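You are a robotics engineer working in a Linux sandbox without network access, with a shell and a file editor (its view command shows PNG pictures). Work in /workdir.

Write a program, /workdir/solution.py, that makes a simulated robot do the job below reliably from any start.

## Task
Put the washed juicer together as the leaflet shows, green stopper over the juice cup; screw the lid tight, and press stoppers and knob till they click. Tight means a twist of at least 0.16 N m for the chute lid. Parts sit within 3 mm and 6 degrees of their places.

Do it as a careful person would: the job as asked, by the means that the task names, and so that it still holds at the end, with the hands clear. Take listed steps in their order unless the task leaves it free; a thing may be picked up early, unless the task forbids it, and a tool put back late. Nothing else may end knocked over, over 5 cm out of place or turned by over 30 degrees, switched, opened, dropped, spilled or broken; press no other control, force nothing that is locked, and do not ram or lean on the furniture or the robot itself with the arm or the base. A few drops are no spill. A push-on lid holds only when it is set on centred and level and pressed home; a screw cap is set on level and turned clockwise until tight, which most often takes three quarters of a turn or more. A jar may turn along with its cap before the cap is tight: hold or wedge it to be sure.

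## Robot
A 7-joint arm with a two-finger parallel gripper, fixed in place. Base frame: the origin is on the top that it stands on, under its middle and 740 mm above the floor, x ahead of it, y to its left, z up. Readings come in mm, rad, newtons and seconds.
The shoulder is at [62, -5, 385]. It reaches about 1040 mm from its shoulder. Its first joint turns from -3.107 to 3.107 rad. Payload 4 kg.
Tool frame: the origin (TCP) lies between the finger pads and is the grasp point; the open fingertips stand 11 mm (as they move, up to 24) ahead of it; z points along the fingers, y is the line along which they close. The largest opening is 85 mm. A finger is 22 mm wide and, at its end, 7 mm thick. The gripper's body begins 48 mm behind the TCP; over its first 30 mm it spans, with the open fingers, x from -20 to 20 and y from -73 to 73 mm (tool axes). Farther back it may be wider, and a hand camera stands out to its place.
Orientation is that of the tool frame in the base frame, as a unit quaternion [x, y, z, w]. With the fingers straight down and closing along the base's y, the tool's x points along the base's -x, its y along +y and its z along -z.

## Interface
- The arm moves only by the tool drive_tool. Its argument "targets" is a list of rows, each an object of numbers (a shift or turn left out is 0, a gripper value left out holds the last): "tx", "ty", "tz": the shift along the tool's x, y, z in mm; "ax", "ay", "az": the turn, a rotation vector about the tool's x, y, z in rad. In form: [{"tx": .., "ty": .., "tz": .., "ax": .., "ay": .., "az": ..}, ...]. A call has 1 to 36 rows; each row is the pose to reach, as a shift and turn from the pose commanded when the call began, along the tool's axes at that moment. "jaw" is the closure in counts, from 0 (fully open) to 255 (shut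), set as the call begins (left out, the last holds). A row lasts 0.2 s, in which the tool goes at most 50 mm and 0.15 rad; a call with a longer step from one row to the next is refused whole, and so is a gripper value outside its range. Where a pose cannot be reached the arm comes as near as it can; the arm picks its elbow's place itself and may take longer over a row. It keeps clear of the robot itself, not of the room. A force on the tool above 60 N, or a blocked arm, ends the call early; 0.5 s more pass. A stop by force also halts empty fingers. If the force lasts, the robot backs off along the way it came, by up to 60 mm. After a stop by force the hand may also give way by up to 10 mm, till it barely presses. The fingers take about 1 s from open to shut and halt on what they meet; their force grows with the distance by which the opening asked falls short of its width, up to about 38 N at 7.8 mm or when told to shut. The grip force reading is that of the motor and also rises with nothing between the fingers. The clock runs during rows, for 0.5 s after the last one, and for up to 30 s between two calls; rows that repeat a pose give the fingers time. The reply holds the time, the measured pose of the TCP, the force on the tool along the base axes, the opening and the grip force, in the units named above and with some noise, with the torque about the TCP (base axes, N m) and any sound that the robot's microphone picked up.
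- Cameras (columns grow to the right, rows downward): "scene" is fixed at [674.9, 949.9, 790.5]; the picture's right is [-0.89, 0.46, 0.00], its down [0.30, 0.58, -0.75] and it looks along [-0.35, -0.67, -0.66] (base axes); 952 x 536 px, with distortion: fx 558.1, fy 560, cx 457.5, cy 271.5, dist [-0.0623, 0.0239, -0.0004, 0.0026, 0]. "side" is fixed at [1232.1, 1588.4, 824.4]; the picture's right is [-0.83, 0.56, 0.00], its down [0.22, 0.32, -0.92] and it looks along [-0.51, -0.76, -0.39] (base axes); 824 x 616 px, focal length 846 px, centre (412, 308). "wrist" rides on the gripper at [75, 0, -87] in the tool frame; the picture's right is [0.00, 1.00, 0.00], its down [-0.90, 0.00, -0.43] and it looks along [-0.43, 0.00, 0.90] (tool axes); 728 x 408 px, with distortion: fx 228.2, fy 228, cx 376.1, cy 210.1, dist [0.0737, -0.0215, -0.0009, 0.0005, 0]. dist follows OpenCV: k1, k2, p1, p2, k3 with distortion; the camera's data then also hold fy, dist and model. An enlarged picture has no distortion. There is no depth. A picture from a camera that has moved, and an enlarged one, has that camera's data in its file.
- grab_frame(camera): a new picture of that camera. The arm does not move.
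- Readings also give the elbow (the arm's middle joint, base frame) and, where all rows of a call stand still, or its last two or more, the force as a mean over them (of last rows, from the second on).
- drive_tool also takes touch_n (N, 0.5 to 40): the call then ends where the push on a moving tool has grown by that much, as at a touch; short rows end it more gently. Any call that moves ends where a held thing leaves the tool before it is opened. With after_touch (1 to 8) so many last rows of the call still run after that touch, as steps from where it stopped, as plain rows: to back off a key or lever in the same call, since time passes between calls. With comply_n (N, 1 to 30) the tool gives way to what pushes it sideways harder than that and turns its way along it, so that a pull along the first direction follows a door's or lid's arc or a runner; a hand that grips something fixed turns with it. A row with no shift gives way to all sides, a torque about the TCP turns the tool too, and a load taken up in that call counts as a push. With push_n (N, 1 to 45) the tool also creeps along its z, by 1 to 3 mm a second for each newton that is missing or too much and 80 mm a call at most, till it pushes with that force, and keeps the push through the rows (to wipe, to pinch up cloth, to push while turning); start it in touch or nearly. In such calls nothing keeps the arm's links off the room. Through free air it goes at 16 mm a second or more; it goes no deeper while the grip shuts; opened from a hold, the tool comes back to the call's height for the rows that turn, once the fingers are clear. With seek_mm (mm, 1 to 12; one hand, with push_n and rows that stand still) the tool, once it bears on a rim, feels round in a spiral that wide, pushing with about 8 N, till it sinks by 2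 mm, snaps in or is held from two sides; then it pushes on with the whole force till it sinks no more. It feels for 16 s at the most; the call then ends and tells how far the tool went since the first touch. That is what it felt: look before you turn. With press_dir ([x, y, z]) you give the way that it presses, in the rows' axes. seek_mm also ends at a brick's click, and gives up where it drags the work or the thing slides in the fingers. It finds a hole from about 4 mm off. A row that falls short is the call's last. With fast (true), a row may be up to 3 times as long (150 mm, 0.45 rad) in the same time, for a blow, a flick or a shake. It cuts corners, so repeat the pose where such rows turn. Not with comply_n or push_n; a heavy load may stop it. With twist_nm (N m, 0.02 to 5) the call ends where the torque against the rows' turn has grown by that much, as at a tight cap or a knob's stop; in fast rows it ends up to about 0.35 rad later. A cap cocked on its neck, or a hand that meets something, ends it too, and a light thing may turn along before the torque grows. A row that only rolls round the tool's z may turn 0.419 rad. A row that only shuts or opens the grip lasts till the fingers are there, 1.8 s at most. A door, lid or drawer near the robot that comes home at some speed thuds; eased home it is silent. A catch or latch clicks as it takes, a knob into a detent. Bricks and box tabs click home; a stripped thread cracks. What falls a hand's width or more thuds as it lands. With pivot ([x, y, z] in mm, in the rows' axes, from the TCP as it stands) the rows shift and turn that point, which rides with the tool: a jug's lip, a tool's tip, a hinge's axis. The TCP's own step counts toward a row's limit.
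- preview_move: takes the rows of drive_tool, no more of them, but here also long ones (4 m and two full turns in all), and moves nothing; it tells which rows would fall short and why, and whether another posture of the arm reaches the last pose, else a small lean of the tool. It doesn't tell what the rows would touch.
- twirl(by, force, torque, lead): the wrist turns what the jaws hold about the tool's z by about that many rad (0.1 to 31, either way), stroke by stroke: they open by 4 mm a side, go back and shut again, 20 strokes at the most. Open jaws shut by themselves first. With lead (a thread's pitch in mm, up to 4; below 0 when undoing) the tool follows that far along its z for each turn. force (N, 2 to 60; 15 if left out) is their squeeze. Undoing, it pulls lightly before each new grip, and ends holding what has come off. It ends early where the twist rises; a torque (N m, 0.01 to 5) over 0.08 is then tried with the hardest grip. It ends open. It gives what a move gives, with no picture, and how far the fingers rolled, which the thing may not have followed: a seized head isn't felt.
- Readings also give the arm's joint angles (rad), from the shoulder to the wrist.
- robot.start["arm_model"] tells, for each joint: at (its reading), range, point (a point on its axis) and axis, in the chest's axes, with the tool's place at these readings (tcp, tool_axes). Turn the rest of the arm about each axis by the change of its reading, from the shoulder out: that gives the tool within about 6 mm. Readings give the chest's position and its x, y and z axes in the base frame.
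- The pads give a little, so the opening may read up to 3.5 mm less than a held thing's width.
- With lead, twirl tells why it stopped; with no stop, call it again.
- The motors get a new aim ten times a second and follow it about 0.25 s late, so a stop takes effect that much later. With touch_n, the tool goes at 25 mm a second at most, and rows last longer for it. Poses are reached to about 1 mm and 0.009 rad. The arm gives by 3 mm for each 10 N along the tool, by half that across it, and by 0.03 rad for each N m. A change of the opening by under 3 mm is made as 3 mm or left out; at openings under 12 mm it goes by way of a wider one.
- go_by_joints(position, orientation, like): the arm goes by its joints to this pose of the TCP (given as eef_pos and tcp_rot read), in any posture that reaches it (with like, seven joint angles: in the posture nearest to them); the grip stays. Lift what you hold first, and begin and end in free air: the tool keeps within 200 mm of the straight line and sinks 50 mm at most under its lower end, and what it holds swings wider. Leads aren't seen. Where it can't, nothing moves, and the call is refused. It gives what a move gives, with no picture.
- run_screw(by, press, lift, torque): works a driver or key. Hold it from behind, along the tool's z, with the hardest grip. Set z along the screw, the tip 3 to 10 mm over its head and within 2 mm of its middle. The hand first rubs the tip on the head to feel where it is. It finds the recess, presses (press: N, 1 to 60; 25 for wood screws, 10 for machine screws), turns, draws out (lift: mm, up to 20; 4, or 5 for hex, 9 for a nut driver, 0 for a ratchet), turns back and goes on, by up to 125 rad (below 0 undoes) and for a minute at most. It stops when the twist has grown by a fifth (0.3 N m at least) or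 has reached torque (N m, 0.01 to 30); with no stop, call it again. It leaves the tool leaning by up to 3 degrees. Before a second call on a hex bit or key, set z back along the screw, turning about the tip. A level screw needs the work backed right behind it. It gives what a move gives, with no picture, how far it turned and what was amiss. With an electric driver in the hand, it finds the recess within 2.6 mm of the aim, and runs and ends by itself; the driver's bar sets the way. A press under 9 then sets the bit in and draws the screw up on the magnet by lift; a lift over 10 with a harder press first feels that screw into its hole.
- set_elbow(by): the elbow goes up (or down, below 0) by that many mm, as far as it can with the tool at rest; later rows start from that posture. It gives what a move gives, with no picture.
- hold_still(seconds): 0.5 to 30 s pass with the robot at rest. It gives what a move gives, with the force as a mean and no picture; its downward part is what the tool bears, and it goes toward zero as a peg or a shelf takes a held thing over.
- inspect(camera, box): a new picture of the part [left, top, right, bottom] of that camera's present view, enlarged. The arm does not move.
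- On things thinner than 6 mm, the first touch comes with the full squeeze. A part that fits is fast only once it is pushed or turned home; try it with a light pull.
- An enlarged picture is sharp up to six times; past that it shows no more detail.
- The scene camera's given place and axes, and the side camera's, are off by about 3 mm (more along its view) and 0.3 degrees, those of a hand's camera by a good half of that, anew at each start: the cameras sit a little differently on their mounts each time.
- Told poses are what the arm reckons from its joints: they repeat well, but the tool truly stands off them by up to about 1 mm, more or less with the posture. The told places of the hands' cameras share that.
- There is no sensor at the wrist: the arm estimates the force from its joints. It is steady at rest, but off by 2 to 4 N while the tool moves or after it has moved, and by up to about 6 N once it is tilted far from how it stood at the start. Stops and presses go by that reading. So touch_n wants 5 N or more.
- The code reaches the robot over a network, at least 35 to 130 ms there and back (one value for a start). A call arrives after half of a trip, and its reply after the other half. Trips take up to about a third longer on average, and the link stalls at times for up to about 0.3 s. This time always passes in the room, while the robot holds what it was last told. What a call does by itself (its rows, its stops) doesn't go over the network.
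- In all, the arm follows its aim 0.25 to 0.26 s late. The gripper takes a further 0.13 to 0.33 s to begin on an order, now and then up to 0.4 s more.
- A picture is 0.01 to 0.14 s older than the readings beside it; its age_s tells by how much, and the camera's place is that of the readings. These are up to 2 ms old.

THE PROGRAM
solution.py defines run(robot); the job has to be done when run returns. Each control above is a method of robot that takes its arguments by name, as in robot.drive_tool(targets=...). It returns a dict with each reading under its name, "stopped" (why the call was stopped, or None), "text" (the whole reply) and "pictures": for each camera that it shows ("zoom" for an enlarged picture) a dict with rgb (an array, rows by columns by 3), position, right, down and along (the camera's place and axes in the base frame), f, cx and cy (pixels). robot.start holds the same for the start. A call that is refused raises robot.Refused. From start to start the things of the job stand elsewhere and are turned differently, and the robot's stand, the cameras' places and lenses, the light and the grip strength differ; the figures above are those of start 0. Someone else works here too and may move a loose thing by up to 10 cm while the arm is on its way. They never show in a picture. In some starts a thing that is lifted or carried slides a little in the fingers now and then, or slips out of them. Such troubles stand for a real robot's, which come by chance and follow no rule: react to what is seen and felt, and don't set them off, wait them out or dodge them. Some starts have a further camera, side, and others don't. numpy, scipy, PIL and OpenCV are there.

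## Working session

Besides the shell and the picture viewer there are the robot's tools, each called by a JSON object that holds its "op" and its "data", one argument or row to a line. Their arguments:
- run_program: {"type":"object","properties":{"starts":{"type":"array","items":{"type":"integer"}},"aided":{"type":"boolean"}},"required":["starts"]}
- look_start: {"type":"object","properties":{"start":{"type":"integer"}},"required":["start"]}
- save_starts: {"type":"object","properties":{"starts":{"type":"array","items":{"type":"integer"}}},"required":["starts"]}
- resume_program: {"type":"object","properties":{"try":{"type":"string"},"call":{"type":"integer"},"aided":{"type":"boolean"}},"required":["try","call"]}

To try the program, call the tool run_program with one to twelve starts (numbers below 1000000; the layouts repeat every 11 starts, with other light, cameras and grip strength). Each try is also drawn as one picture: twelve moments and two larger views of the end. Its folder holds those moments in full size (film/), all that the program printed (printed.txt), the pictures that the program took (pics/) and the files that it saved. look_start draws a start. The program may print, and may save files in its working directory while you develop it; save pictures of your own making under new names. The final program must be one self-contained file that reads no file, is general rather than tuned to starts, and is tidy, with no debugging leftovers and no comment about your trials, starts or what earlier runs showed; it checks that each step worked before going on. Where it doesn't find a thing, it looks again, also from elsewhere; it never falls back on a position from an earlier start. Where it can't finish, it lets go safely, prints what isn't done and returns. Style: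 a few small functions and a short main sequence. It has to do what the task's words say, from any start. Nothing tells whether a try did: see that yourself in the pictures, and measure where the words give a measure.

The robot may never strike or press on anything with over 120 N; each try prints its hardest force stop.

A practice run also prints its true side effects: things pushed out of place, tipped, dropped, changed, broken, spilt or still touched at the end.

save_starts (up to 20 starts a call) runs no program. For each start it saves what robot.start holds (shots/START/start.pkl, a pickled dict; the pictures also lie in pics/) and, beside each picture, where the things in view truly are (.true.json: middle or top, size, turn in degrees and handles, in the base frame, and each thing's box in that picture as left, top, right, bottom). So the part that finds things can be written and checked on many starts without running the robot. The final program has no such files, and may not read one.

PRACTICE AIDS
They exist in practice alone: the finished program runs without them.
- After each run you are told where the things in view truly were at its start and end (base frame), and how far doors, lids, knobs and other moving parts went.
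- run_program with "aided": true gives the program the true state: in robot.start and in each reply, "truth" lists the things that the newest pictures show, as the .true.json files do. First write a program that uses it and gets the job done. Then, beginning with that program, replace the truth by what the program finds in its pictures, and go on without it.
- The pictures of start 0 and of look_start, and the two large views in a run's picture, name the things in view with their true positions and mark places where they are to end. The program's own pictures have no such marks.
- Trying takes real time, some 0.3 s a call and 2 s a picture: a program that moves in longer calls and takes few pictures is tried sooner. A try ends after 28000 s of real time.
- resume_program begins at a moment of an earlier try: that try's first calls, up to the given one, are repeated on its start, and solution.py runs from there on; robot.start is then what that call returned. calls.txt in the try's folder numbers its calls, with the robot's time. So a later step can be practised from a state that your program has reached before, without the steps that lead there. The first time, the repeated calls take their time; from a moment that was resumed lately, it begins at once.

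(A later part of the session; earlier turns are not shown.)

```bash
cd /workdir && cat src/10_geometry.py src/30_vision.py src/50_world.py
```

```text
"""Puts the slow juicer together in the order of its leaflet. Lengths are in mm, angles in rad."""
import re
from contextlib import suppress
from dataclasses import dataclass
from functools import cache, cached_property, reduce
from itertools import accumulate, pairwise

import cv2
import numpy as np
from scipy import ndimage
from scipy.optimize import least_squares
from scipy.spatial.transform import Rotation

# ---------------------------------------------------------------- poses (4 x 4 matrices, single or stacked)

X, Y, Z = np.eye(3)


class Trouble(Exception):
    """A step did not work out."""


def pose(turn=(0, 0, 0), at=(0, 0, 0)):
    """The pose with this rotation vector and place."""
    turn, at = np.broadcast_arrays(np.asarray(turn, float), np.asarray(at, float))
    result = np.zeros(turn.shape[:-1] + (4, 4))
    result[..., :3, :3] = Rotation.from_rotvec(turn.reshape(-1, 3).copy()).as_matrix().reshape(turn.shape + (3,))
    result[..., :3, 3], result[..., 3, 3] = at, 1
    return result


def about(axis, angle):
    x, y, z = axis
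    cross, angle = np.array([[0, -z, y, 0], [z, 0, -x, 0], [-y, x, 0, 0], [0, 0, 0, 0]]), np.asarray(angle)[..., None, None]
    return np.eye(4) + np.sin(angle) * cross + (1 - np.cos(angle)) * (cross @ cross)


def shift(offset):
    result = np.tile(np.eye(4), np.shape(offset)[:-1] + (1, 1))
    result[..., :3, 3] = offset
    return result


def place_of(frame):
    return frame[..., :3, 3]


def axis_of(frame):
    return frame[..., :3, 2]


def turn_of(frame):
    return Rotation.from_matrix(frame[..., :3, :3]).as_rotvec()


def carry(frame, points):
    """Points given in a frame, in the axes that the frame is given in."""
    return points @ np.swapaxes(frame[..., :3, :3], -1, -2) + (frame[..., None, :3, 3] if frame.ndim > 2 else frame[:3, 3])


def length(vectors):
    return np.sqrt(np.einsum("...i,...i", vectors, vectors))


def unit(vectors):
    return vectors / np.maximum(length(vectors), 1e-9)[..., None]


def angle_between(a, b):
    return np.arccos(np.clip(np.sum(a * b, -1), -1, 1))


def combinations(*values):
    return [grid.ravel() for grid in np.meshgrid(*values, indexing="ij")]


def full_turn(count):
    return np.arange(count) * 2 * np.pi / count


def box_distance(points, low, high):
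    outside = np.maximum(np.subtract(low, points), np.subtract(points, high))
    return length(np.maximum(outside, 0)) + np.minimum(reduce(np.maximum, np.moveaxis(outside, -1, 0)), 0)


inverse = np.linalg.inv


# ---------------------------------------------------------------- pictures

MAT_COLOUR = np.array([135, 153, 165])
COLOURS = {  # the usual log(red / green), log(blue / green) and log(brightness / the mat's), and how much they vary
    "black": ((-0.03, 0.03, -1.2), (0.15, 0.15, 0.45)), "smoke": ((0, -0.03, -0.62), (0.08, 0.08, 0.25)),
    "grey": ((-0.01, 0, -0.2), (0.06, 0.06, 0.5)), "white": ((-0.02, -0.01, 0), (0.06, 0.06, 0.45)),
    "metal": ((-0.04, 0.01, -0.1), (0.09, 0.09, 0.6)), "clear": ((-0.07, 0.03, -0.1), (0.12, 0.12, 0.35)),
    "green": ((-0.4, -0.65, -0.3), (0.2, 0.33, 0.7)), "yellow": ((0.18, -0.9, -0.1), (0.14, 0.35, 0.6)),
    "orange": ((0.52, -0.5, -0.1), (0.18, 0.24, 0.6)), "red": ((1.1, -0.08, -0.4), (0.38, 0.2, 0.6)),
    "brown": ((0.28, -0.25, -0.8), (0.14, 0.17, 0.45))}


def likeness(tones, colours):
    """How much each tone looks like the colour named, from 0 to 1."""
    usual, spread = np.moveaxis(np.array([COLOURS[colour] for colour in colours], np.float32).reshape(-1, 2, 3), 1, 0)
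    return np.exp(-0.5 * np.sum(((tones - usual) / spread) ** 2, -1))


class View:
    """A picture without distortion and the pose of its camera. One from the hand's camera also knows the arm."""

    def __init__(self, picture, arm=None):
        self.rgb, self.f, self.centre = picture["rgb"], picture["f"], np.array([picture["cx"], picture["cy"]]) - 0.5
        if picture.get("dist") is not None:
            lens = np.array([[self.f, 0, picture["cx"]], [0, picture["fy"], picture["cy"]], [0, 0, 1]])
            self.rgb = cv2.undistort(self.rgb, lens, np.asarray(picture["dist"], float))
        axes = np.c_[picture["right"], picture["down"], picture["along"]]
        self.told = pose(Rotation.from_matrix(axes).as_rotvec(), picture["position"])
        self.arm, self.opening, self.tool = arm, arm and arm.opening, self.told @ inverse(CAMERA)
        self.size = np.array(self.rgb.shape[1::-1])

    @property
    def camera(self):
        return self.told @ self.arm.camera_error if self.arm else self.told

    def project(self, points):
        camera = self.camera
        seen = (points - place_of(camera)) @ camera[:3, :3]
        return self.centre + self.f * seen[..., :2] / np.maximum(seen[..., 2:], 1)

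    def project_shifted(self, points, offsets, free):
        """The columns and rows of the points for each offset, and whether they lie in the free part of the picture."""
        camera = self.camera
        seen, moves = np.float32((points - place_of(camera)) @ camera[:3, :3]), np.float32(offsets @ camera[:3, :3])
        x, y, z = (moves[:, None, axis] + seen[:, axis] for axis in range(3))
        zoom = np.float32(self.f) / np.maximum(z, 1)
        x, y = x * zoom + np.float32(self.centre[0]), y * zoom + np.float32(self.centre[1])
        return x, y, lookup(self.unexplained(()) if free is None else free, x, y) > 0.5

    def unexplained(self, things):
        """The picture as ones, with zeros at its border and over these things."""
        free = np.zeros(self.rgb.shape[:2], np.float32)
        free[3:-3, 3:-3] = 1
        for thing in things:
            for solid in thing.shape.solids:
                outline = cv2.convexHull(self.project(carry(thing.frame, solid.corners)).round().astype(np.int32))
                cv2.polylines(cv2.fillConvexPoly(free, outline, 0), [outline], True, 0, 5)
        return free

    def holds(self, pixels, margin=3):
        x, y = np.moveaxis(pixels, -1, 0)
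        return (x > margin) & (y > margin) & (x < self.size[0] - 1 - margin) & (y < self.size[1] - 1 - margin)

    def scale(self, point):
        """Pixels per millimetre at a point."""
        return self.f / max((point - place_of(self.camera)) @ axis_of(self.camera), 30)

    def shows(self, points, others):
        """Which points neither the fingers nor the other things hide."""
        eye = place_of(self.camera)
        centres, radii = gripper_spheres(self.opening)
        centres = carry(self.tool, centres) - eye
        along = unit(points - eye) @ centres.T
        behind_hand = (np.sum(centres ** 2, 1) - along ** 2 < (radii + 1.5) ** 2) & (along < length(points - eye)[:, None] + 4)
        return ~behind_hand.any(1) & ~hidden_by(others, points, eye)

    def outline(self, thing, others):
        """The thing's visible edge points in its own frame, the edges' normals in the picture, and weights."""
        points, tangents, weights = thing.shape.edges(carry(inverse(thing.frame), place_of(self.camera)))
        placed = carry(thing.frame, points)
        run = self.project(carry(thing.frame, points + tangents)) - self.project(placed)
        weights = weights * np.minimum(length(run) / self.scale(thing.middle), 1)
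        seen = self.shows(placed, others) | (thing.shape is PADS)
        return points[seen], (unit(run)[:, ::-1] * [1, -1])[seen], weights[seen]

    @cached_property
    def smooth(self):
        """The picture with less grain, and with the colour cast taken out."""
        return cv2.GaussianBlur((self.rgb * self.arm.gains).astype(np.float32), (0, 0), 1.2)

    @cached_property
    def tones(self):
        red, green, blue = np.moveaxis(np.log(self.smooth + 8), -1, 0)
        return np.dstack([red - green, blue - green, np.maximum(np.max([red, green, blue], 0) - np.log(np.float32(MAT_COLOUR[2])), -1.4)])

    @cached_property
    def edge_distances(self):
        """The distance to the nearest edge, for eight directions of its normal, one picture below the other.

        An edge has to stand out from the grain and from the slope around it, which a soft shadow does not."""
        dx, dy = (cv2.Sobel(self.smooth, cv2.CV_32F, *order, scale=8) for order in ((1, 0), (0, 1)))
        slope = np.hypot(dx, dy).max(2, keepdims=True)
        around = cv2.morphologyEx(cv2.blur(slope, (3, 3)), cv2.MORPH_OPEN, np.ones((7, 7)))[..., None]
        sharp, least = np.maximum(0, 1 - around / (slope + 1e-3)), 45 + 1.2 * np.percentile(slope, 30)
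        edges = cv2.Canny(np.int16(dx * sharp), np.int16(dy * sharp), 0.43 * least, least, L2gradient=True) > 0
        angles = np.arctan2(2 * np.sum(dx * dy, 2), np.sum(dx ** 2 - dy ** 2, 2)) / 2
        return np.vstack([cv2.distanceTransform(np.uint8(~edges | (abs(np.sin(angles - angle)) > 0.4)), cv2.DIST_L2, 3)
                          for angle in full_turn(8) / 2])


def hidden_by(things, points, eye):
    """Which points these things hide from an eye."""
    hidden, rays = np.zeros(len(points), bool), unit(points - eye)
    for thing in things:
        near = length(np.cross(rays, thing.middle - eye)) < thing.shape.size
        if near.any():
            own = inverse(thing.frame)
            hidden[near] |= thing.shape.hides(carry(own, points[near]), carry(own, eye))
    return hidden


def lookup(image, x, y):
    """The image's values at these columns and rows."""
    x_rows, y_rows = (np.resize(np.float32(values), (x.size // 1024 + 1, 1024)) for values in (x, y))
    values = cv2.remap(image, x_rows, y_rows, cv2.INTER_LINEAR)
    return values.reshape(-1, *image.shape[2:])[:x.size].reshape(x.shape + image.shape[2:])


def sample(image, pixels):
    return lookup(image, pixels[..., 0], pixels[..., 1])


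def find_mat(view):
    """The pose and the half sides of the blue mat in a picture of the whole table, or None."""
    red, _, blue = np.moveaxis(cv2.blur(view.rgb, (3, 3)) + 5.0, -1, 0)
    blueness = np.log(blue / red)
    mask = (blueness > np.median(blueness) + 0.2) & (blue > 0.5 * np.median(view.rgb))
    x, y = np.meshgrid(np.arange(-400, 1200, 4.0), np.arange(-1000, 1000, 4.0))
    seen = sample(mask.astype(np.float32), view.project(np.stack([x, y, np.full_like(x, MAT_TOP)], -1))) > 0.5
    seen = ndimage.binary_opening(seen, np.ones((5, 5)))
    labels, count = ndimage.label(ndimage.binary_dilation(seen, iterations=10))
    if not count:
        return None
    inside = seen & (labels == 1 + np.argmax(np.bincount(labels[seen])[1:]))
    middle, sides, angle = cv2.minAreaRect(np.c_[x[inside], y[inside]].astype(np.float32))
    mat = pose(Z * np.radians(angle + (90 if sides[1] > sides[0] else 0)), (*middle, 0))
    if carry(inverse(mat), SHOULDER)[1] < 0:
        mat = mat @ about(Z, np.pi)
    return mat, np.sort(sides)[::-1] / 2


# ---------------------------------------------------------------- the table and free ways over it

MAT_TOP, TRAY_TOP, TRAY_HALF = 12.0, 20.0, np.array([145, 75])


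@dataclass(eq=False)
class Thing:
    shape: Shape
    frame: np.ndarray

    @property
    def middle(self):
        return carry(self.frame, self.shape.middle)

    @property
    def corners(self):
        return carry(self.frame, self.shape.corners)

    def distance(self, points):
        return self.shape.distance(carry(inverse(self.frame), points))


class Table:
    """What is known of the mat and of the things on and around it. The mat's y points towards the robot."""

    def __init__(self, mat, half):
        self.mat, self.half, self.things, self.fitted = mat, half, {}, []
        self.heading, self.mishaps = np.eye(4), []  # the tool pose last made for, and those at which something went wrong
        self.blanks = []  # things that a close look did not bear out

    def others(self, name):
        return [thing for other, thing in self.things.items() if other != name]

    def loose(self):
        return {name: thing for name, thing in self.things.items() if name in PARTS and name not in self.fitted}

    def credit(self, thing):
        """How far a match can be trusted: less for each time that the same was looked for there in vain."""
        return 0.85 ** sum(blank.shape is thing.shape and length(blank.middle - thing.middle) < 15 for blank in self.blanks)

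    def slabs(self):
        """The frames, half sides and heights of what things rest on: the mat, and the tray of the motor base."""
        base = self.things.get("base")
        return [(self.mat, self.half, MAT_TOP)] + ([(shift(-Z * base.frame[2, 3]) @ base.frame, TRAY_HALF, TRAY_TOP)] if base else [])

    def ground(self, places):
        """The height of the ground under places."""
        return np.max([top * np.all(abs(carry(inverse(frame), places)[..., :2]) < half, -1) for frame, half, top in self.slabs()], 0)

    def levels(self, spot, radius):
        """The heights that the ground has near a spot."""
        return np.unique(self.ground(spot + radius * about(Z, full_turn(12))[:, :3, 0]))

    def grounded(self, thing):
        """A thing that seems a little above or in the ground, set on it."""
        height = np.min(thing.corners[:, 2] - self.ground(thing.corners * 0.9 + thing.middle * 0.1))
        return Thing(thing.shape, shift(-Z * height) @ thing.frame) if abs(height) < 3.5 else thing

    def vacant_ground(self, things):
        """A fine grid of places on and around the mat, and which of them these things leave free."""
        x, y = np.meshgrid(*(np.arange(-half - 170, half + 170, 3.0) for half in self.half))
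        places = carry(self.mat, np.dstack([x, y, 0 * x]))
        places[..., 2] = self.ground(places)
        vacant = self.room_distance(places) > 0
        for thing in things:
            vacant &= length(places[..., :2] - thing.middle[:2]) > thing.shape.radius
        return places, vacant

    def ground_distance(self, points):
        slabs = [box_distance(carry(inverse(frame), points), [*-half, -50], [*half, top]) for frame, half, top in self.slabs()]
        return np.min([points[..., 2], *slabs], 0)

    def room_distance(self, points):
        """The distance to the robot's own stand, to the wall, and to the strip behind the mat where the leaflet leans."""
        x, y, z = np.moveaxis(carry(inverse(self.mat), points), -1, 0)
        leaflet = np.maximum(np.maximum(self.half[1] + 25 + 0.35 * z - y, z - 275), 35 - x)
        column = np.maximum(length(points[..., :2] - SHOULDER[:2]) - 55, z - 440)
        pole = length(points[..., :2] - POLE) - 40
        return np.min([leaflet, column, pole, box_distance(points, (-110, -132, 0), (124, 245, 105)), x + self.half[0] + 170], 0)

    def gap(self, points, radii, skip=None):
        """For each group of spheres, how far it stays from everything but the skipped thing."""
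        gaps = self.ground_distance(points) - radii
        above = gaps.min(-1) > 0
        points, left = points[above], gaps[above] + radii
        left, squares = np.minimum(left, self.room_distance(points)), length(points) ** 2
        for thing in self.others(skip):
            near = squares - 2 * points @ thing.middle < (thing.shape.size + radii + 25) ** 2 - thing.middle @ thing.middle
            left[near] = np.minimum(left[near], thing.distance(points[near])) if near.any() else 0
        gaps[above] = left - radii
        return gaps.min(-1)

    def clearance(self, frames, spheres, skip=None):
        """The gap for spheres that ride on each of these frames."""
        return self.gap(carry(frames, spheres[0]), spheres[1], skip)

    def strain(self, joints):
        """What speaks against postures: joints near their ends, a twisted wrist, an elbow swung out, links near things."""
        room = np.minimum(joints - JOINT_LOW, JOINT_HIGH - joints)
        cost, possible = np.full(joints.shape[:-1], np.inf), room.min(-1) > 0
        joints, room = joints[possible], room[possible]
        elbow, wrist = place_of(joint_frames(joints)[3:5])
        links = [elbow + (end - elbow) * share for end, shares in ((SHOULDER, (0, 0.2, 0.4)), (wrist, (0.25, 0.5, 0.75))) for share in shares]
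        cramped = np.sum(np.maximum(0, 1 - room / [0.4, 0.3, 0.4, 0.2, 0.4, 0.3, 0.8]) ** 2, 1)
        swung = abs(np.cross(unit((wrist - SHOULDER) * [1, 1, 0]), elbow - SHOULDER)[:, 2])
        cost[possible] = np.where(self.gap(np.stack(links, 1), 65) > 0, 2 * cramped + swung / 200 + 0.2 * abs(joints[:, 4]), np.inf)
        return cost

    def effort(self, tools, near=None):
        """The postures for tool poses, and what speaks against each, counting the way from the joint angles near."""
        options = postures(tools)
        cost = self.strain(options) + 0.8 * (options[..., 5] < 0) + (0 if near is None else 0.3 * length(options - near))
        for mishap in self.mishaps:
            cost += 1.5 * (length(place_of(tools) - place_of(mishap)) < 130) * (np.sum(tools[:, :3, :3] * mishap[:3, :3], (1, 2)) > 2.8)
        return options, cost


def within_reach(tools):
    """Tool poses drawn in towards the shoulder, or pushed out from it, as far as the arm's reach demands."""
    wrist = wrist_of(tools)
    level = wrist * [1, 1, 0]
    reach = np.clip(length(level), *(np.sqrt(np.maximum(span ** 2 - wrist[..., 2] ** 2, 120 ** 2)) for span in (265, 718)))
    return shift(unit(level) * reach[..., None] - level) @ tools


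def raised(tool, spheres, height):
    """A tool pose lifted till its spheres are above a height."""
    return within_reach(shift(Z * max(0, height - np.min(carry(tool, spheres[0])[:, 2] - spheres[1]))) @ tool)


def route(arm, table, goal, posture, spheres):
    """The lowest way to a pose and posture that keeps well clear of everything: straight up, across by the joints, straight down.

    Returns how much room it has to spare, its tool poses, and the joint angles of its stretch across."""
    best = -np.inf, None, None
    for height in range(140, 420, 40):
        up, down = (straight(tool, raised(tool, spheres, height), 6) for tool in (arm.tool, goal))
        across = np.linspace(followed(arm.joints, up)[-1], followed(posture, down)[-1], 49)
        path = np.concatenate([arm.tool[None], up, tool_pose(across[1:-1]), down[::-1], goal[None]])
        gaps = table.clearance(path, spheres)
        wanted = [min(gaps[end], 20) - 2 + 0.03 * length(place_of(path) - place_of(path[end])) ** 1.3 for end in (0, -1)]
        spare = np.min(gaps - np.minimum(np.min(wanted, 0), 20) * np.r_[np.full(7, 0.3), np.ones(48), np.full(6, 0.3)])
        spare -= 10 * np.isinf(table.strain(across[12::3]).max())
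        best = (spare, path, across) if spare > best[0] + 1 else best
        if spare >= 0:
            break
    return best


def best_route(arm, table, goal, spheres, onward):
    """The route to the easiest posture from which the arm can go on along a path."""
    options, costs = (each[:, 0] for each in table.effort(goal[None], arm.joints))
    options, costs, best = options[np.isfinite(costs)], costs[np.isfinite(costs)], (-np.inf, None, None)
    costs += [np.minimum(table.strain(followed(option, onward)), 60).mean() for option in options]
    for option in options[np.argsort(costs)][np.sort(costs) < costs.min(initial=np.inf) + 8]:
        if best[0] < -3:
            best = max(best, route(arm, table, goal, option, spheres), key=lambda found: found[0])
    log('route', round(best[0], 1)) if best[0] < -3 else 0  #dev
    if best[0] < -25:
        raise Trouble("the arm has no free way there")
    return best[1:]


def travel(arm, table, goal, opening=None, onward=()):
    """Takes the hand, with what it holds, to a pose over the things in its way. From there it can go on to the onward poses."""
    table.heading, spheres = goal, joined(hand_spheres(max(arm.opening, opening or 0)), arm.load_spheres())
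    onward, jaw = paced(np.array([goal, goal, *onward]), 35, 0.12), {} if opening is None else {"jaw": jaw_counts(opening)}
    arm.raise_elbow()
    path, across = best_route(arm, table, goal, spheres, onward)
    if table.strain(followed(arm.joints, paced(np.concatenate([path, onward]), 35, 0.12)))[2:].max(initial=0) < 3.2:
        arm.follow(path, **jaw)
    else:
        arm.follow(path[:7], **jaw)
        arm.go_by_joints(across)
        arm.follow(np.concatenate([arm.tool[None], path[-7:]]))
    if arm.miss(goal) > 5:
        arm.follow(np.array([arm.tool, goal]))
    if arm.miss(goal) > 8:
        raise Trouble("the arm does not get there")


def viewpoint(arm, table, target, distance, side, across=None, name=None):
    """A tool pose from which the camera looks at a target from about that side, with the fingers out of the way.

    The picture's long side lies along the direction called across, and nothing stands before the thing named."""
    azimuth, tilt, roll = combinations(full_turn(12), [0, 0.2, 0.4, 0.6, 0.8], full_turn(16))
    sights = shift(target) @ about(Z, azimuth) @ about(Y, tilt) @ about(Z, roll - azimuth + np.arctan2(*table.mat[1::-1, 0]))
    tools = sights @ shift(Z * distance) @ POINTING_DOWN @ about(X, -0.21) @ inverse(CAMERA)
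    cost = table.effort(tools, arm.joints)[1].min(0) + 3 * angle_between(axis_of(sights), unit(side))
    if across is not None:
        cost += 8 * (1 - abs(tools[:, :3, 1] @ across))
    if name:
        points, eyes = table.things[name].corners[::5], target + distance * axis_of(sights[::16])
        cost += 4 * np.repeat([hidden_by(table.others(name), points, eye).mean() for eye in eyes], 16)
    spheres = hand_spheres(FULLY_OPEN)
    cost += np.maximum(0, 25 - table.clearance(tools, spheres))
    cost += np.maximum(0, 130 - np.min(carry(tools, spheres[0])[..., 2] - spheres[1], 1))
    if not np.isfinite(cost.min()):
        raise Trouble("no place to look from")
    return tools[np.argmin(cost)]
```

```bash
cd /workdir && cat src/75_grasp.py src/80_handle.py
```

```text
# ---------------------------------------------------------------- the parts, and how to hold them

GAP = 7  # between each open finger and the part
RELEASE, PADS_GIVE, BACK_OFF = 11, 3, 60


@dataclass(frozen=True)
class Grip:
    """The fingers close to this width on a line from low to high, given as (radius, height).

    At radius 0 they span the part. Otherwise they pinch its wall, coming from the high end."""
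    width: float
    low: tuple
    high: tuple
    lean: float = np.pi  # how far the hand may lean against that line
    squeeze: float = 7.5

    @property
    def opened(self):
        return min(self.width + 2 * GAP, FULLY_OPEN)

    @property
    def released(self):
        return min(self.width + RELEASE - 1, FULLY_OPEN)


@dataclass
class Part:
    """Where a part goes, and on which thing. Of its grips the first is the usual one; the others serve when it has toppled."""
    on: str
    at: tuple
    grips: list
    finish: str = ""
    stands: bool = True
    overshoot: float = 4  # how far past its seat it is sent when it is lowered
    push: float = 10  # and how hard at the most


@dataclass
class Move:
    """A way to take a part: the tool's pose in the part's frame, and the part's frame at the end."""
    cost: float = np.inf
    grip: Grip = None
    hold: np.ndarray = None
    goal: np.ndarray = None
    final: bool = True


CUP_GRIPS = [Grip(59, (0, 50), (0, 85), squeeze=6), Grip(57, (0, 2), (0, 50), squeeze=6)]
STOPPER = dict(grips=[Grip(18, (0, 14.5), (0, 25)), Grip(10, (0, 1.5), (0, 12.5))], finish="bridge", stands=False, overshoot=-1.5, push=7)
PARTS = {  # in the order of the leaflet
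    "knob": Part("base", (122, 55, 9), [Grip(25.6, (0, 1), (0, 14))], finish="press"),
    "brush": Part("base", (-122, 55, 8), [Grip(20, (0, 20), (0, 50))]),
    "juice cup": Part("base", (100, 0, 8), CUP_GRIPS),
    "pulp cup": Part("base", (-100, 0, 8), CUP_GRIPS),
    "sieve": Part("juice cup", (0, 0, 64.5), [Grip(59.6, (0, 20), (0, 30)), Grip(49, (0, 6), (0, 17), squeeze=9)]),
    "drum": Part("base", (0, 0, 115.7), [Grip(4.2, (49.7, 25), (49.7, 55), lean=0.45)]),
    "yellow stopper": Part("drum", (-81, 0, 22.5), **STOPPER),
    "green stopper": Part("drum", (81, 0, 22.5), **STOPPER),
    "seal": Part("base", (0, 0, 115.7), [Grip(23.4, (0, 1.5), (0, 18.5), squeeze=5)]),
    "wiper": Part("drum", (0, 0, 3), [Grip(8, (42.4, 53), (42.4, 65), lean=0.8), Grip(9.4, (42.8, 9), (42.8, 0), lean=0.8)]),
    "strainer": Part("drum", (0, 0, 3), [Grip(77.4, (0, 68), (0, 79)), Grip(76, (0, 2), (0, 68), squeeze=6)]),
    "auger": Part("base", (0, 0, 136), [Grip(17.8, (0, 53), (0, 70))]),
    "lid": Part("drum", (0, 0, 46.3), [Grip(40, (0, 87), (0, 112), lean=0, squeeze=40), Grip(40, (0, 87), (0, 112))], finish="screw"),
    "hopper": Part("lid", (0, 0, 85), [Grip(4.3, (27, 23.3), (45, 40.3), lean=0.45), Grip(47, (0, 0), (0, 16))]),
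    "pusher": Part("hopper", (0, 0, -29), [Grip(40, (0, 57), (0, 91)), Grip(32, (0, 3), (0, 54))])}
AWKWARD = 18  # a move that costs more is worth looking for another


@cache
def holds(shape, grip):
    """Tool poses in a part's frame that close on it, each spun about the part's axis in 24 steps, and what speaks against each."""
    (low_radius, low), (radius, high) = grip.low, grip.high
    span = np.hypot(radius - low_radius, high - low)
    leans = [lean for lean in np.arange(-15, 16) * np.pi / 16 if abs(lean) <= grip.lean]
    downs = [-7, -3.5, -1, *np.linspace(0.2, 1, 5) * span]
    lean, down, depth, roll = combinations(leans, downs, [0, 1.5, 3, 5, 8, 12, 16], [0, np.pi] if radius else [0])
    line = shift((0, radius, high)) @ about(X, -np.arctan2(radius - low_radius, high - low))
    tools = line @ shift(-np.outer(down, Z)) @ about(Y, np.pi + lean) @ about(Z, roll) @ shift(np.outer(depth - tip_reach(grip.width), Z))
    touched = carry(inverse(tools) @ line, -np.outer(np.arange(0.25, span, 0.5), Z)) - Z * tip_reach(grip.width)
    on_pad = (abs(touched[..., 0]) < 10.5) & (touched[..., 2] < -0.5) & (touched[..., 2] > -35)
    contact, bite = np.sum(on_pad, 1) / 2, np.max(-touched[..., 2] * on_pad, 1)
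    own = [np.min(shape.distance(carry(tools @ shift(-Z * back), centres)) - radii, 1)
           for back, (centres, radii) in [(0, hand_spheres(grip.width))] + [(back, hand_spheres(grip.opened)) for back in (0, 10, 25, 45)]]
    good = (contact >= 6) & (bite > 2) & (own[0] > (-2.5 if radius else -1)) & (np.min(own[1:], 0) > 2)
    cost = 30 / np.maximum(contact, 1) + 6 / np.maximum(bite, 1) + abs(lean) * (4 if radius else 0.8) + 0.02 * depth
    return about(Z, full_turn(24)) @ tools[good, None], cost[good]


def slant(tools):
    """What speaks against a hand that does not point down, or has one finger above the other."""
    return np.where(tools[..., 2, 2] < 0.06, 0.8 * angle_between(axis_of(tools), -Z) ** 2 + 2 * abs(tools[..., 2, 1]), np.inf)


def awkwardness(table, tools, width, opening, skip):
    """What speaks against tool poses at which the fingers close or open: the slant, the reach, and things in the way."""
    cost, back, gaps = slant(tools), tools @ shift(-Z * BACK_OFF), np.full(tools.shape[:-2], 12.0)
    poses = [(tools, width - PADS_GIVE), (tools, opening), (back, opening), (shift(Z * 60) @ back, opening), (shift(Z * 50) @ tools, width),
             (shift(Z * 20) @ tools, width), (tools @ shift(-Z * 15), opening), (tools @ shift(-Z * 35), opening)]
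    for index, (each, jaw) in enumerate(poses):
        left = np.isfinite(cost) & (gaps > 0.3)
        if left.any():
            gaps[left] = np.minimum(gaps[left], table.clearance(each[left], hand_spheres(jaw), skip))
            cost[left] += table.effort(each[left])[1].min(0) / 2 if index in (0, 2, 4) else 0
    return np.where(gaps > 0.3, cost + 5 / (np.maximum(gaps, 0) + 0.7), np.inf)


def move_with(grip, table, name, start, goal):
    """The best move that takes a part from one frame to another in this grip. A round part may end turned about its axis."""
    (tools, cost), best = holds(SHAPES[name], grip), Move()
    turning = np.zeros((24, 24)) if SHAPES[name].round else np.where(np.eye(24), 0, np.inf)
    at_least = cost + slant(start @ tools).min(1) + slant(goal @ tools).min(1) + 1
    for batch in np.array_split(np.argsort(at_least), len(cost) // 30 + 1):
        if at_least[batch[0]] >= best.cost:
            break
        placing = awkwardness(table, goal @ tools[batch], grip.width, grip.released, name)
        batch, placing = (each[np.isfinite(placing).any(1)] for each in (batch, placing))
        picking = awkwardness(table, start @ tools[batch], grip.width, grip.opened, name)
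        total = cost[batch, None, None] + picking[:, :, None] + placing[:, None, :] + turning
        if total.min(initial=np.inf) < best.cost:
            index, first, last = np.unravel_index(np.argmin(total), total.shape)
            spins = tools[batch[index]]
            best = Move(total.min(), grip, spins[first], goal @ spins[last] @ inverse(spins[first]))
    return best


def best_move(table, name, start, goal):
    best = Move()
    for grip in PARTS[name].grips:
        if best.cost > AWKWARD:
            best = min(best, move_with(grip, table, name, start, goal), key=lambda move: move.cost)
    return best


def resting_places(table, name):
    """Frames for a part, standing and on its side, on free spots of the mat that are easy to reach."""
    shape = SHAPES[name]
    x, y, z = combinations(*(np.arange(50 - half, half - 50, 15) for half in table.half), [MAT_TOP])
    spots = carry(table.mat, np.c_[x, y, z])
    homeward = unit((SHOULDER - spots) * [1, 1, 0])
    room = [thing.distance(spots + up * (Z + homeward)) for thing in table.others(name) for up in (5, 40, 80)]
    room = np.min(room + [box_distance(carry(inverse(table.things["base"].frame), spots)[:, :2], -TRAY_HALF, TRAY_HALF)], 0) - shape.radius
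    marks = np.minimum(room, 70) - 0.2 * abs(length(spots[:, :2] - SHOULDER[:2]) - 480)
    tilts = about(Y, np.radians(np.arange(56, 121))) @ shift(-Z * shape.skin[0][:, 2].mean())
    depths = carry(tilts, shape.corners)[..., 2].min(1)
    on_side = shift(-Z * depths.max()) @ tilts[np.argmax(depths)]
    best = [np.argmax(np.where(side, marks, -np.inf)) for side in (x < 0, x >= 0)]
    headings = np.arctan2(homeward[best, 1], homeward[best, 0]) + np.array([[0.5], [-0.5], [0], [1]]) * np.pi
    return [*shift(spots[best])] * PARTS[name].stands + [*(shift(spots[best]) @ about(Z, headings) @ on_side).reshape(-1, 4, 4)]


def plan(table, name, start, rests):
    """The next move of a part: to its goal if that goes well, else to a rest where it can be taken anew. Its cost counts those after it."""
    best, upright = best_move(table, name, start, goal_of(table, name)), [rest for rest in rests if rest[2, 2] > 0.99]
    log('plan', name, len(rests), round(best.cost, 1))  #dev
    for tried, rest in enumerate(rests):
        if best.cost < AWKWARD + 1.5 * tried:
            break
        move = best_move(table, name, start, rest)
        if move.cost + 3 < best.cost:
            onward = plan(table, name, rest, [] if rest[2, 2] > 0.99 else upright).cost
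            move.cost, move.final = move.cost + min(onward, 60 + 20 * (axis_of(rest) @ axis_of(start) > 0.9) - 10 * rest[2, 2]), False
            log('plan via', len(rests), axis_of(rest), round(move.cost, 1))  #dev
            best = min(best, move, key=lambda move: move.cost)
    return best

# ---------------------------------------------------------------- picking up and putting down

def check_surroundings(arm, table, centre):
    """Looks round a place for loose parts that are not where they were, and finds them again."""
    nearby = {name: thing for name, thing in table.loose().items() if length(thing.middle - centre) < 230}
    view = arm.picture(centre + 200 * np.array([X, Y, -X, -Y]))
    doubtful = [name for name, thing in nearby.items() if missing(thing, view, table.others(name))]
    gone = [name for name in doubtful if missing(nearby[name], arm.picture(ball(nearby[name], 15)), table.others(name))]
    log('doubtful', doubtful, gone)  #dev
    if gone:
        look_again(arm, table, gone)
        raise Trouble("the " + " and the ".join(gone) + " had moved")


def last_look(arm, table, name, views):
    """Measures a part once more from where the hand is, and makes sure that it has stayed put."""
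    thing, others = table.things[name], table.others(name)
    view = arm.picture(ball(thing, 15))
    shifted = nudged(thing, [view], others, span=16)
    here, there = (agreement(each, [view], others)[0] for each in (thing, shifted))
    log('before', name, round(here, 2), round(there, 2), shifted.middle - thing.middle, thing.middle, axis_of(thing.frame))  #dev
    if missing(thing, view, others) or (length(shifted.middle - thing.middle) > 4 and there > 1.3 * here):
        table.things[name] = shifted
        raise Trouble("it has moved")
    table.things[name] = table.grounded(settle(thing, views + [view], others, 1.5))
    return table.things[name]


def reach_round(arm, table, name, move, views):
    """Brings the open fingers round a part."""
    if not move.grip:
        raise Trouble("I can't get the fingers round it")
    grasp = table.things[name].frame @ move.hold
    travel(arm, table, grasp @ shift(-Z * BACK_OFF), move.grip.opened, [grasp, within_reach(shift(Z * 160) @ grasp)])
    check_surroundings(arm, table, place_of(grasp))
    grasp = last_look(arm, table, name, views).frame @ move.hold
    arm.home_in(grasp @ shift(-Z * BACK_OFF))
    arm.glide(grasp, touch_n=9)
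    if arm.stopped:
        raise Trouble("the fingers met something")
    arm.home_in(grasp)


def pick_up(arm, table, name, move, views):
    """Closes on a part and notes how it sits in the fingers. Returns a picture of that."""
    def centred(thing):
        return Thing(thing.shape, shift(arm.tool[:3, 1] * (inverse(move.hold) - inverse(arm.tool) @ thing.frame)[1, 3]) @ thing.frame)

    reach_round(arm, table, name, move, views)
    arm.set_jaw(move.grip.width - move.grip.squeeze)
    if arm.grip_force < 3 or not max(1.2, move.grip.width - 5.5) < arm.opening < move.grip.width + 3:
        raise Trouble(f"the fingers closed to {arm.opening} mm")
    thing = centred(table.things.pop(name))
    arm.load = Thing(thing.shape, inverse(arm.tool) @ thing.frame)  #dev
    view = arm.picture(ball(thing, 15))
    seen = refine(thing, [view], table.others(name), (0, 0, 0, 1.5, 1.5, 0.5), reach=1.5)
    log('held', name, 'correction', (seen.middle - thing.middle) @ arm.tool[:3, :3])  #dev
    arm.load, arm.origin = Thing(thing.shape, inverse(arm.tool) @ centred(seen).frame), thing.frame
    draw_out(arm, table)
    return view


def draw_out(arm, table):
    """Brings the part in the fingers out from under the plate of the robot's stand, if it reaches under it."""
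    ways = np.outer(np.arange(0, 60, 4), unit(arm.carried.middle * [1, 1, 0]))
    way = ways[np.argmax(table.room_distance(arm.carried.corners + ways[:, None]).min(1) > 4)]
    if way.any():
        arm.origin = shift(way) @ arm.origin
        arm.follow(shift([0 * Z, 6 * Z, 6 * Z + way]) @ arm.tool)


def edge_profiles(view, load, points):
    """How much of an edge a picture shows above and below points of the load, in steps of 0.1 mm."""
    placed = carry(view.tool @ load.frame, points)
    pixels = view.project(placed[:, None] + np.outer(np.arange(-120, 121) / 10, view.told[:3, 1]))
    slopes = np.sum(np.gradient(sample(view.smooth, pixels), axis=1) ** 2, -1) * view.holds(pixels)
    slopes /= slopes + 9 * np.median(np.append(slopes[slopes > 0], 1))
    return slopes - ndimage.uniform_filter1d(slopes, 25)


def has_slid(arm, first_view):
    """Whether the edges of the part in the fingers have shifted since a first picture was taken."""
    view = arm.picture(ball(arm.carried, 15))
    keep('load', name=arm.robot.watch, load=arm.load.frame, first=dump(first_view), now=dump(view), error=arm.camera_error, gains=arm.gains, truth=arm.robot.true)  #dev
    points, normals, weights = first_view.outline(Thing(arm.load.shape, first_view.tool @ arm.load.frame), [])
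    before, after = (edge_profiles(each, arm.load, points) for each in (first_view, view))
    weights = weights * normals[:, 1] ** 2
    matches = np.array([np.sum(weights @ (before[:, 100:-100] * after[:, start:start + 41])) for start in range(201)])
    log('slid?', (np.argmax(matches) - 100) / 10, round(matches[92:109].max() / np.r_[matches[:88], matches[113:]].max(), 2))  #dev
    return weights.sum() > 5 and matches[87:114].max() < 0.75 * np.r_[matches[:85], matches[116:]].max()


def turn_drum(table, towards):
    """The drum has some play in its collar. Notes that one of its sockets is now turned towards this place."""
    x, y, _ = carry(inverse(table.things["drum"].frame), towards)
    table.things["drum"] = Thing(DRUM, table.things["drum"].frame @ about(Z, np.arctan(y / x)))
    log('drum turned', round(57.3 * np.arctan(y / x), 1))  #dev


def aim(arm, table, name, target):
    """How far a thing, or the drum's socket under a target, lies to the side of its known place, seen from where the hand is."""
    known, view, others = table.things[name], arm.picture(ball(target, 20)), table.others(name) + [arm.carried] * bool(arm.load)
    if name == "drum" and length((target.middle - known.middle)[:2]) > DRUM.radius:
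        known = min((Thing(detail, known.frame) for detail in DRUM.details), key=lambda each: length(each.middle - target.middle))
        turn_drum(table, nudged(known, [view], others, (known.frame[:3, 0] / 4, known.frame[:3, 1]), 10).middle)
    seen = refine(Thing(known.shape, table.things[name].frame), [view], others, (0, 0, 0, 1.5, 1.5, 0.5), reach=2)
    log('aim', name, seen.middle - known.middle)  #dev
    return shift((seen.middle - known.middle) * [1, 1, 0])


def entry_height(table, shape, goal):
    """How far above its goal a part that comes straight down first nears anything."""
    lifts = np.arange(0, 100, 2.0)
    gaps = table.clearance(shift(np.outer(lifts, Z)) @ goal, (shape.corners, np.zeros(len(shape.corners))))
    return lifts[gaps < 4].max(initial=0)


def lower(arm, part, seated):
    """Lowers the part in the fingers to its seat. Where it stops short it is tried again, also a little to each side."""
    end = shift(-Z * part.overshoot) @ seated
    for force, aside in zip([7] + [part.push] * 6, 1.2 * np.array([0 * X, 0 * X, 0 * X, X, -X, Y, -Y])):
        if aside.any():
            arm.home_in(shift(aside + Z * (arm.tool[2, 3] - end[2, 3] + 3)) @ end)
        arm.glide(shift(aside) @ end, step=4, touch_n=force)
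        log('down off', place_of(arm.tool) - place_of(seated))  #dev
        if arm.tool[2, 3] < seated[2, 3] + 3.5:
            return
    if arm.tool[2, 3] > seated[2, 3] + 7.5:
        raise Trouble("it does not go in")


def put_down(arm, table, name, goal, support=None, first_view=None):
    """Carries the part in the fingers over its goal, sees that it is still held as it was, and lowers it. Returns where it went."""
    entry, seated = entry_height(table, SHAPES[name], goal), goal @ inverse(arm.load.frame)
    arm.follow(np.array([arm.tool, shift(Z * 50) @ arm.tool]))
    travel(arm, table, shift(Z * (entry + 25)) @ seated, onward=[seated, seated @ shift(-Z * BACK_OFF)])
    if support:
        seated = aim(arm, table, support, Thing(SHAPES[name], goal)) @ seated
    if first_view and has_slid(arm, first_view):
        raise Trouble("it slid in the fingers")
    arm.home_in(shift(Z * (entry + 3)) @ seated)
    lower(arm, PARTS[name], seated)
    return Thing(SHAPES[name], seated @ arm.load.frame)


def let_go(arm, table, name):
    """Opens the fingers and backs off."""
    if arm.load:
        table.things[name], arm.load = arm.carried, None
    if arm.grip_force > 3:
        arm.set_jaw(arm.opening + RELEASE)
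    arm.glide(within_reach(arm.tool @ shift(-Z * BACK_OFF)))


def move_part(arm, table, name, views, wary):
    """Takes a part one move nearer to its place."""
    move = plan(table, name, table.things[name].frame, resting_places(table, name))
    first_view = pick_up(arm, table, name, move, views)
    placed = put_down(arm, table, name, move.goal, move.final and PARTS[name].on, move.final and wary and first_view)
    let_go(arm, table, name)
    if move.final:
        table.things[name] = placed
```

```bash
cd /workdir && cat src/85_finish.py src/90_main.py; cat dev/v14.py; cat dev/r4.py dev/r3.py
```

```text
# ---------------------------------------------------------------- checking, pressing and screwing

LID_TRAVEL = 3.8  # how far the lid sinks from resting on the drum to tight


def goal_of(table, name):
    return table.things[PARTS[name].on].frame @ shift(PARTS[name].at)


def near_goal(table, name):
    return length(table.things[name].middle - carry(goal_of(table, name), SHAPES[name].middle)) < 12


def seating(table, name, views):
    """How far above its place a part sits, or None if the pictures do not show it there. One that is there is noted as level."""
    if not near_goal(table, name):
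        return None
    if PARTS[name].finish == "bridge":
        turn_drum(table, table.things[name].middle)
    thing, goal, others = table.things[name], goal_of(table, name), table.others(name)
    spin = about(Z, turn_of(inverse(goal) @ thing.frame)[2] * (not thing.shape.round))
    guesses = [Thing(thing.shape, goal @ shift(Z * rise) @ spin) for rise in (0, -LID_TRAVEL, 4)]
    fits = [refine(guess, views, others, (0.05, 0.05, 0.05, 3, 3, 3), reach=2.5) for guess in guesses]
    scores = [agreement(each, views, others, 0.7)[0] for each in fits + [thing]]
    off = inverse(goal) @ fits[np.argmax(np.multiply(scores[:3], (1.1, 1, 1)))].frame
    log('measured', name, np.array(scores), place_of(off), turn_of(off) * 57.3, 'tilt', round(angle_between(axis_of(off), Z) * 57.3, 1))  #dev
    x, y, z = carry(off, Z * thing.shape.height) - Z * thing.shape.height
    if max(scores[:3]) < 0.8 * scores[3] or np.hypot(x, y) > 4 or not -7 < z < 3 or angle_between(axis_of(off), Z) > 0.09:
        return None
    height = -LID_TRAVEL * (PARTS[name].finish == "screw" and z < -LID_TRAVEL / 2)
    table.things[name] = settle(Thing(thing.shape, goal @ shift((x, y, height)) @ spin), views, others, 1.5)
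    return z


def press_down(arm, table, name, tools, costs, opening, limit):
    """Presses on a part from the easiest of these tool poses till it clicks.

    The arm gives under the load, so short steps keep the hand over its mark, and rock it till both fingers bear alike."""
    tool = tools[np.argmin(costs + awkwardness(table, shift(Z * 5) @ tools, opening, opening, name) + table.effort(tools, arm.joints)[1].min(0))]
    travel(arm, table, shift(Z * 30) @ tool, opening, [tool])
    arm.set_jaw(opening)
    tool = aim(arm, table, name, table.things[name]) @ tool
    arm.home_in(shift(Z * 3) @ tool)
    clicks, pushed = arm.clicks, np.zeros(3)
    for _ in range(16):
        step = (place_of(tool) - place_of(arm.tool)) * [1.5, 1.5, 0] - Z * np.clip((limit - arm.force[2]) / 3, 0, 2.5)
        rock = np.clip(0.033 * arm.torque @ tool[:3, 0], -0.012, 0.012) * (arm.force[2] > 10)
        arm.drive(np.array([shift(step) @ arm.tool @ about(X, rock)] * 3))
        pushed += step
        if arm.clicks > clicks or arm.force[2] > limit - 3 or arm.stopped or arm.tool[2, 3] < tool[2, 3] - 9:
            break
    log('pressed', name, arm.clicks - clicks, arm.force, place_of(arm.tool) - place_of(tool))  #dev
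    arm.glide(shift(-pushed) @ arm.tool, step=8)
    arm.glide(shift(Z * 45) @ arm.tool)


def press_knob(arm, table, name):
    """Presses the knob home with the shut fingers."""
    top = carry(table.things[name].frame, Z * KNOB.height)
    azimuth, lean, roll = combinations(full_turn(8), [0, 0.15, 0.3], full_turn(12))
    tools = shift(top) @ about(Z, azimuth) @ about(Y, np.pi + lean) @ about(Z, roll + azimuth) @ shift(-Z * tip_reach(0))
    press_down(arm, table, name, tools, 10 * lean, 0, 42)


def press_stopper(arm, table, name):
    """Presses a stopper with one open finger while the other bears on the drum's rim, as the loose drum would tip otherwise.

    The pads curl inwards under load, so the finger's inner edge is set outside the stopper's axis; how far varies from try to try."""
    drum, rim, outside = table.things["drum"].frame, np.array([50.4, 0, DRUM.height + 0.7]), (4.5, 3.5, 5.5)[len(table.mishaps) % 3]
    top = carry(inverse(drum) @ table.things[name].frame, Z * (SHAPES[name].height + 1))
    apart = np.arccos((top[:2] @ top[:2] + rim[0] ** 2 - (FULLY_OPEN - outside + 2) ** 2) / (2 * length(top[:2]) * rim[0]))
    tools = []
    for side in (apart, -apart):
        across = unit(carry(about(Z, np.arctan2(top[1], top[0]) + side), rim) - top)
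        down = unit(across * across[2] - Z)
        tool = shift(top + across * (FULLY_OPEN / 2 - outside) - down * tip_reach(FULLY_OPEN))
        tool[:3, :3] = np.c_[np.cross(across, down), across, down]
        tools += [drum @ tool, drum @ tool @ about(Z, np.pi)]
    press_down(arm, table, name, np.array(tools), 0, FULLY_OPEN, 54)


def screw_tight(arm, table, name, views):
    """Turns the lid by its chute till the twist rises, and sees that it has gone down its thread."""
    frame = table.things[name].frame
    reach_round(arm, table, name, best_move(table, name, frame, frame), views)
    arm.call("twirl", by=12, force=25, torque=0.25, lead=4)
    tight = "torque asked for" in (arm.stopped or "")
    let_go(arm, table, name)
    table.things[name] = Thing(LID, goal_of(table, name) @ shift(-Z * LID_TRAVEL))
    height = seating(table, name, study(arm, table, name))
    if not tight or height is None or height > -LID_TRAVEL / 2:
        raise Trouble("it is not tight yet")


def finish(arm, table, name, views):
    """Makes a part that sits in its place fast, if it is one that has to be."""
    how = PARTS[name].finish
    if how == "screw":
        screw_tight(arm, table, name, views)
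    elif how and not arm.clicks:
        (press_knob if how == "press" else press_stopper)(arm, table, name)
        if not arm.clicks:
            raise Trouble("it has not clicked")


# ---------------------------------------------------------------- the job

def face_robot(table, name):
    """The seal is the same both ways up: the end that is easier to reach counts as its top."""
    thing = table.things[name]
    if name == "seal" and axis_of(thing.frame) @ (2 * Z + unit((SHOULDER - thing.middle) * [1, 1, 0])) < 0:
        table.things[name] = Thing(thing.shape, thing.frame @ pose(X * np.pi, Z * thing.shape.height))


def recover(arm, table, name):
    """Takes what is still in the fingers back to where it came from, lowers it till it bears, and lets go."""
    with suppress(Trouble, arm.robot.Refused):
        if arm.load:
            put_down(arm, table, name, arm.origin)
    with suppress(Trouble, arm.robot.Refused):
        if arm.load:
            arm.glide(shift(-Z * (arm.carried.corners[:, 2].min() + 4)) @ arm.tool, step=4, touch_n=7)
    with suppress(Trouble, arm.robot.Refused):
        let_go(arm, table, name)


def fit_part(arm, table, name):
    """Looks at a part and moves it until it is seen in its place, then makes it fast."""
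    arm.clicks, table.mishaps = 0, []
    arm.robot.watch = name  #dev
    for attempt in range(12):
        try:
            if attempt == 7 and name in table.things:
                look_again(arm, table, [name])
            views = study(arm, table, name)
            face_robot(table, name)
            if seating(table, name, views) is not None:
                finish(arm, table, name, views)
                table.fitted.append(name)
                return
            move_part(arm, table, name, views, wary=attempt < 5)
        except (Trouble, arm.robot.Refused) as trouble:
            print(f"{name}: {trouble}")
            log(f"TROUBLE {name}: {trouble}")  #dev
            table.mishaps.append(table.heading)
            recover(arm, table, name)
    raise Trouble(f"the {name} does not go into its place")


def run(robot):
    arm, to_do = Arm(robot), list(PARTS)
    try:
        table = look_over_table(arm)
        while to_do:
            fit_part(arm, table, to_do[0])
            to_do.pop(0)
        print("The juicer is put together.")
    except (Trouble, robot.Refused) as trouble:
        print(f"Stopped, because {trouble}. Not done: {', '.join(to_do)}.")
    arm.stand_clear()
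from r4 import *
for run in sorted(glob.glob('/workdir/runs/02[89]_start*')):
    run=os.path.basename(run); table,eye=state(run,'survey'); L=open(f'/workdir/runs/{run}/log.txt').read()
    sh=np.array([np.array(m.split(),float) for m in re.findall(r'before [a-z ]+ [\d.]+ [\d.]+ \[(.*?)\]',L)])
    fs=sorted(glob.glob(f'/workdir/runs/{run}/pics/*_zoom.png')); vs=[S.View(pic(f),eye) for f in fs[10:18]]
    pad=[]
    for v in vs[1::2]:
        t=S.Thing(S.PADS,v.tool); p,n,w=v.outline(t,[]); off,cl=S.edge_offsets(v,v.project(S.carry(t.frame,p)),n,3); pad.append(np.median(abs(off)))
    print(run[4:],'turn',(S.turn_of(eye.camera_error)*1000).round(1),'shift',S.place_of(eye.camera_error).round(1),'before',np.median(S.length(sh)).round(1) if len(sh) else '','base',S.agreement(table.things['base'],vs[::2],[],.7).round(2),'pads',np.round(pad,1))
run='029_start105'; table,eye=state(run,'survey'); fs=sorted(glob.glob(f'/workdir/runs/{run}/pics/*_zoom.png')); vs=[S.View(pic(f),eye) for f in fs[10:18]]
sheet([draw(v,[S.Thing(S.PADS,v.tool) if i%2 else table.things['base']],1) for i,v in enumerate(vs[:6])],2,'a.png')
from r3 import *
def picname(run,n):
    # n-th call of the log -> picture file
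    k=0
    for l in open(f'/workdir/runs/{run}/log.txt'):
        if re.match(r'#\d+ (inspe|grab_)',l):
            k+=1
            if l.startswith(f'#{n} '): return sorted(glob.glob(f'/workdir/runs/{run}/pics/*_zoom.png'))[k-1]
def view(run,n,eye):
    v=S.View(pic(picname(run,n)),eye); return v
if __name__=='__main__':
    run=sys.argv[1]; ims=[cv2.resize(pic(picname(run,int(n)))['rgb'],None,fx=.75,fy=.75,interpolation=cv2.INTER_AREA) for n in sys.argv[2:]]
    sheet(ims,2,'a.png',sys.argv[2:])
from data import *
def state(run,part):
    st=pickle.load(open(f'/workdir/runs/{run}/state_{part}.pkl','rb'))
    table=S.Table(st['mat'],st['half']); table.things={k:S.Thing(S.SHAPES[k],f) for k,f in st['frames'].items()}; table.fitted=st['fitted']
    eye=Eye(); eye.camera_error=st['error']; eye.gains=st['gains']
    return table,eye
def joints(run,n):
    for l in open(f'/workdir/runs/{run}/log.txt'):
        if l.startswith(f'#{n} '): return np.array(re.search(r'\| q \[(.*?)\]',l)[1].split(','),float)
if __name__=='__main__':
    table,eye=state('022_start48','pulp cup'); q=joints('022_start48',224); T=S.tool_pose(q); print(T)
    C,R=S.hand_spheres(58.3); P=S.carry(T,C)
    for k,t in table.things.items():
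        if k!='sieve':
            d=t.distance(P)-R; i=d.argmin()
            if d[i]<25: print(k,d[i].round(1),C[i],R[i],P[i])
    d=table.room_distance(P)-R; i=d.argmin(); print('room',d[i],C[i],P[i])
    print(S.place_of(S.joint_frames(q)[3:5]))
```

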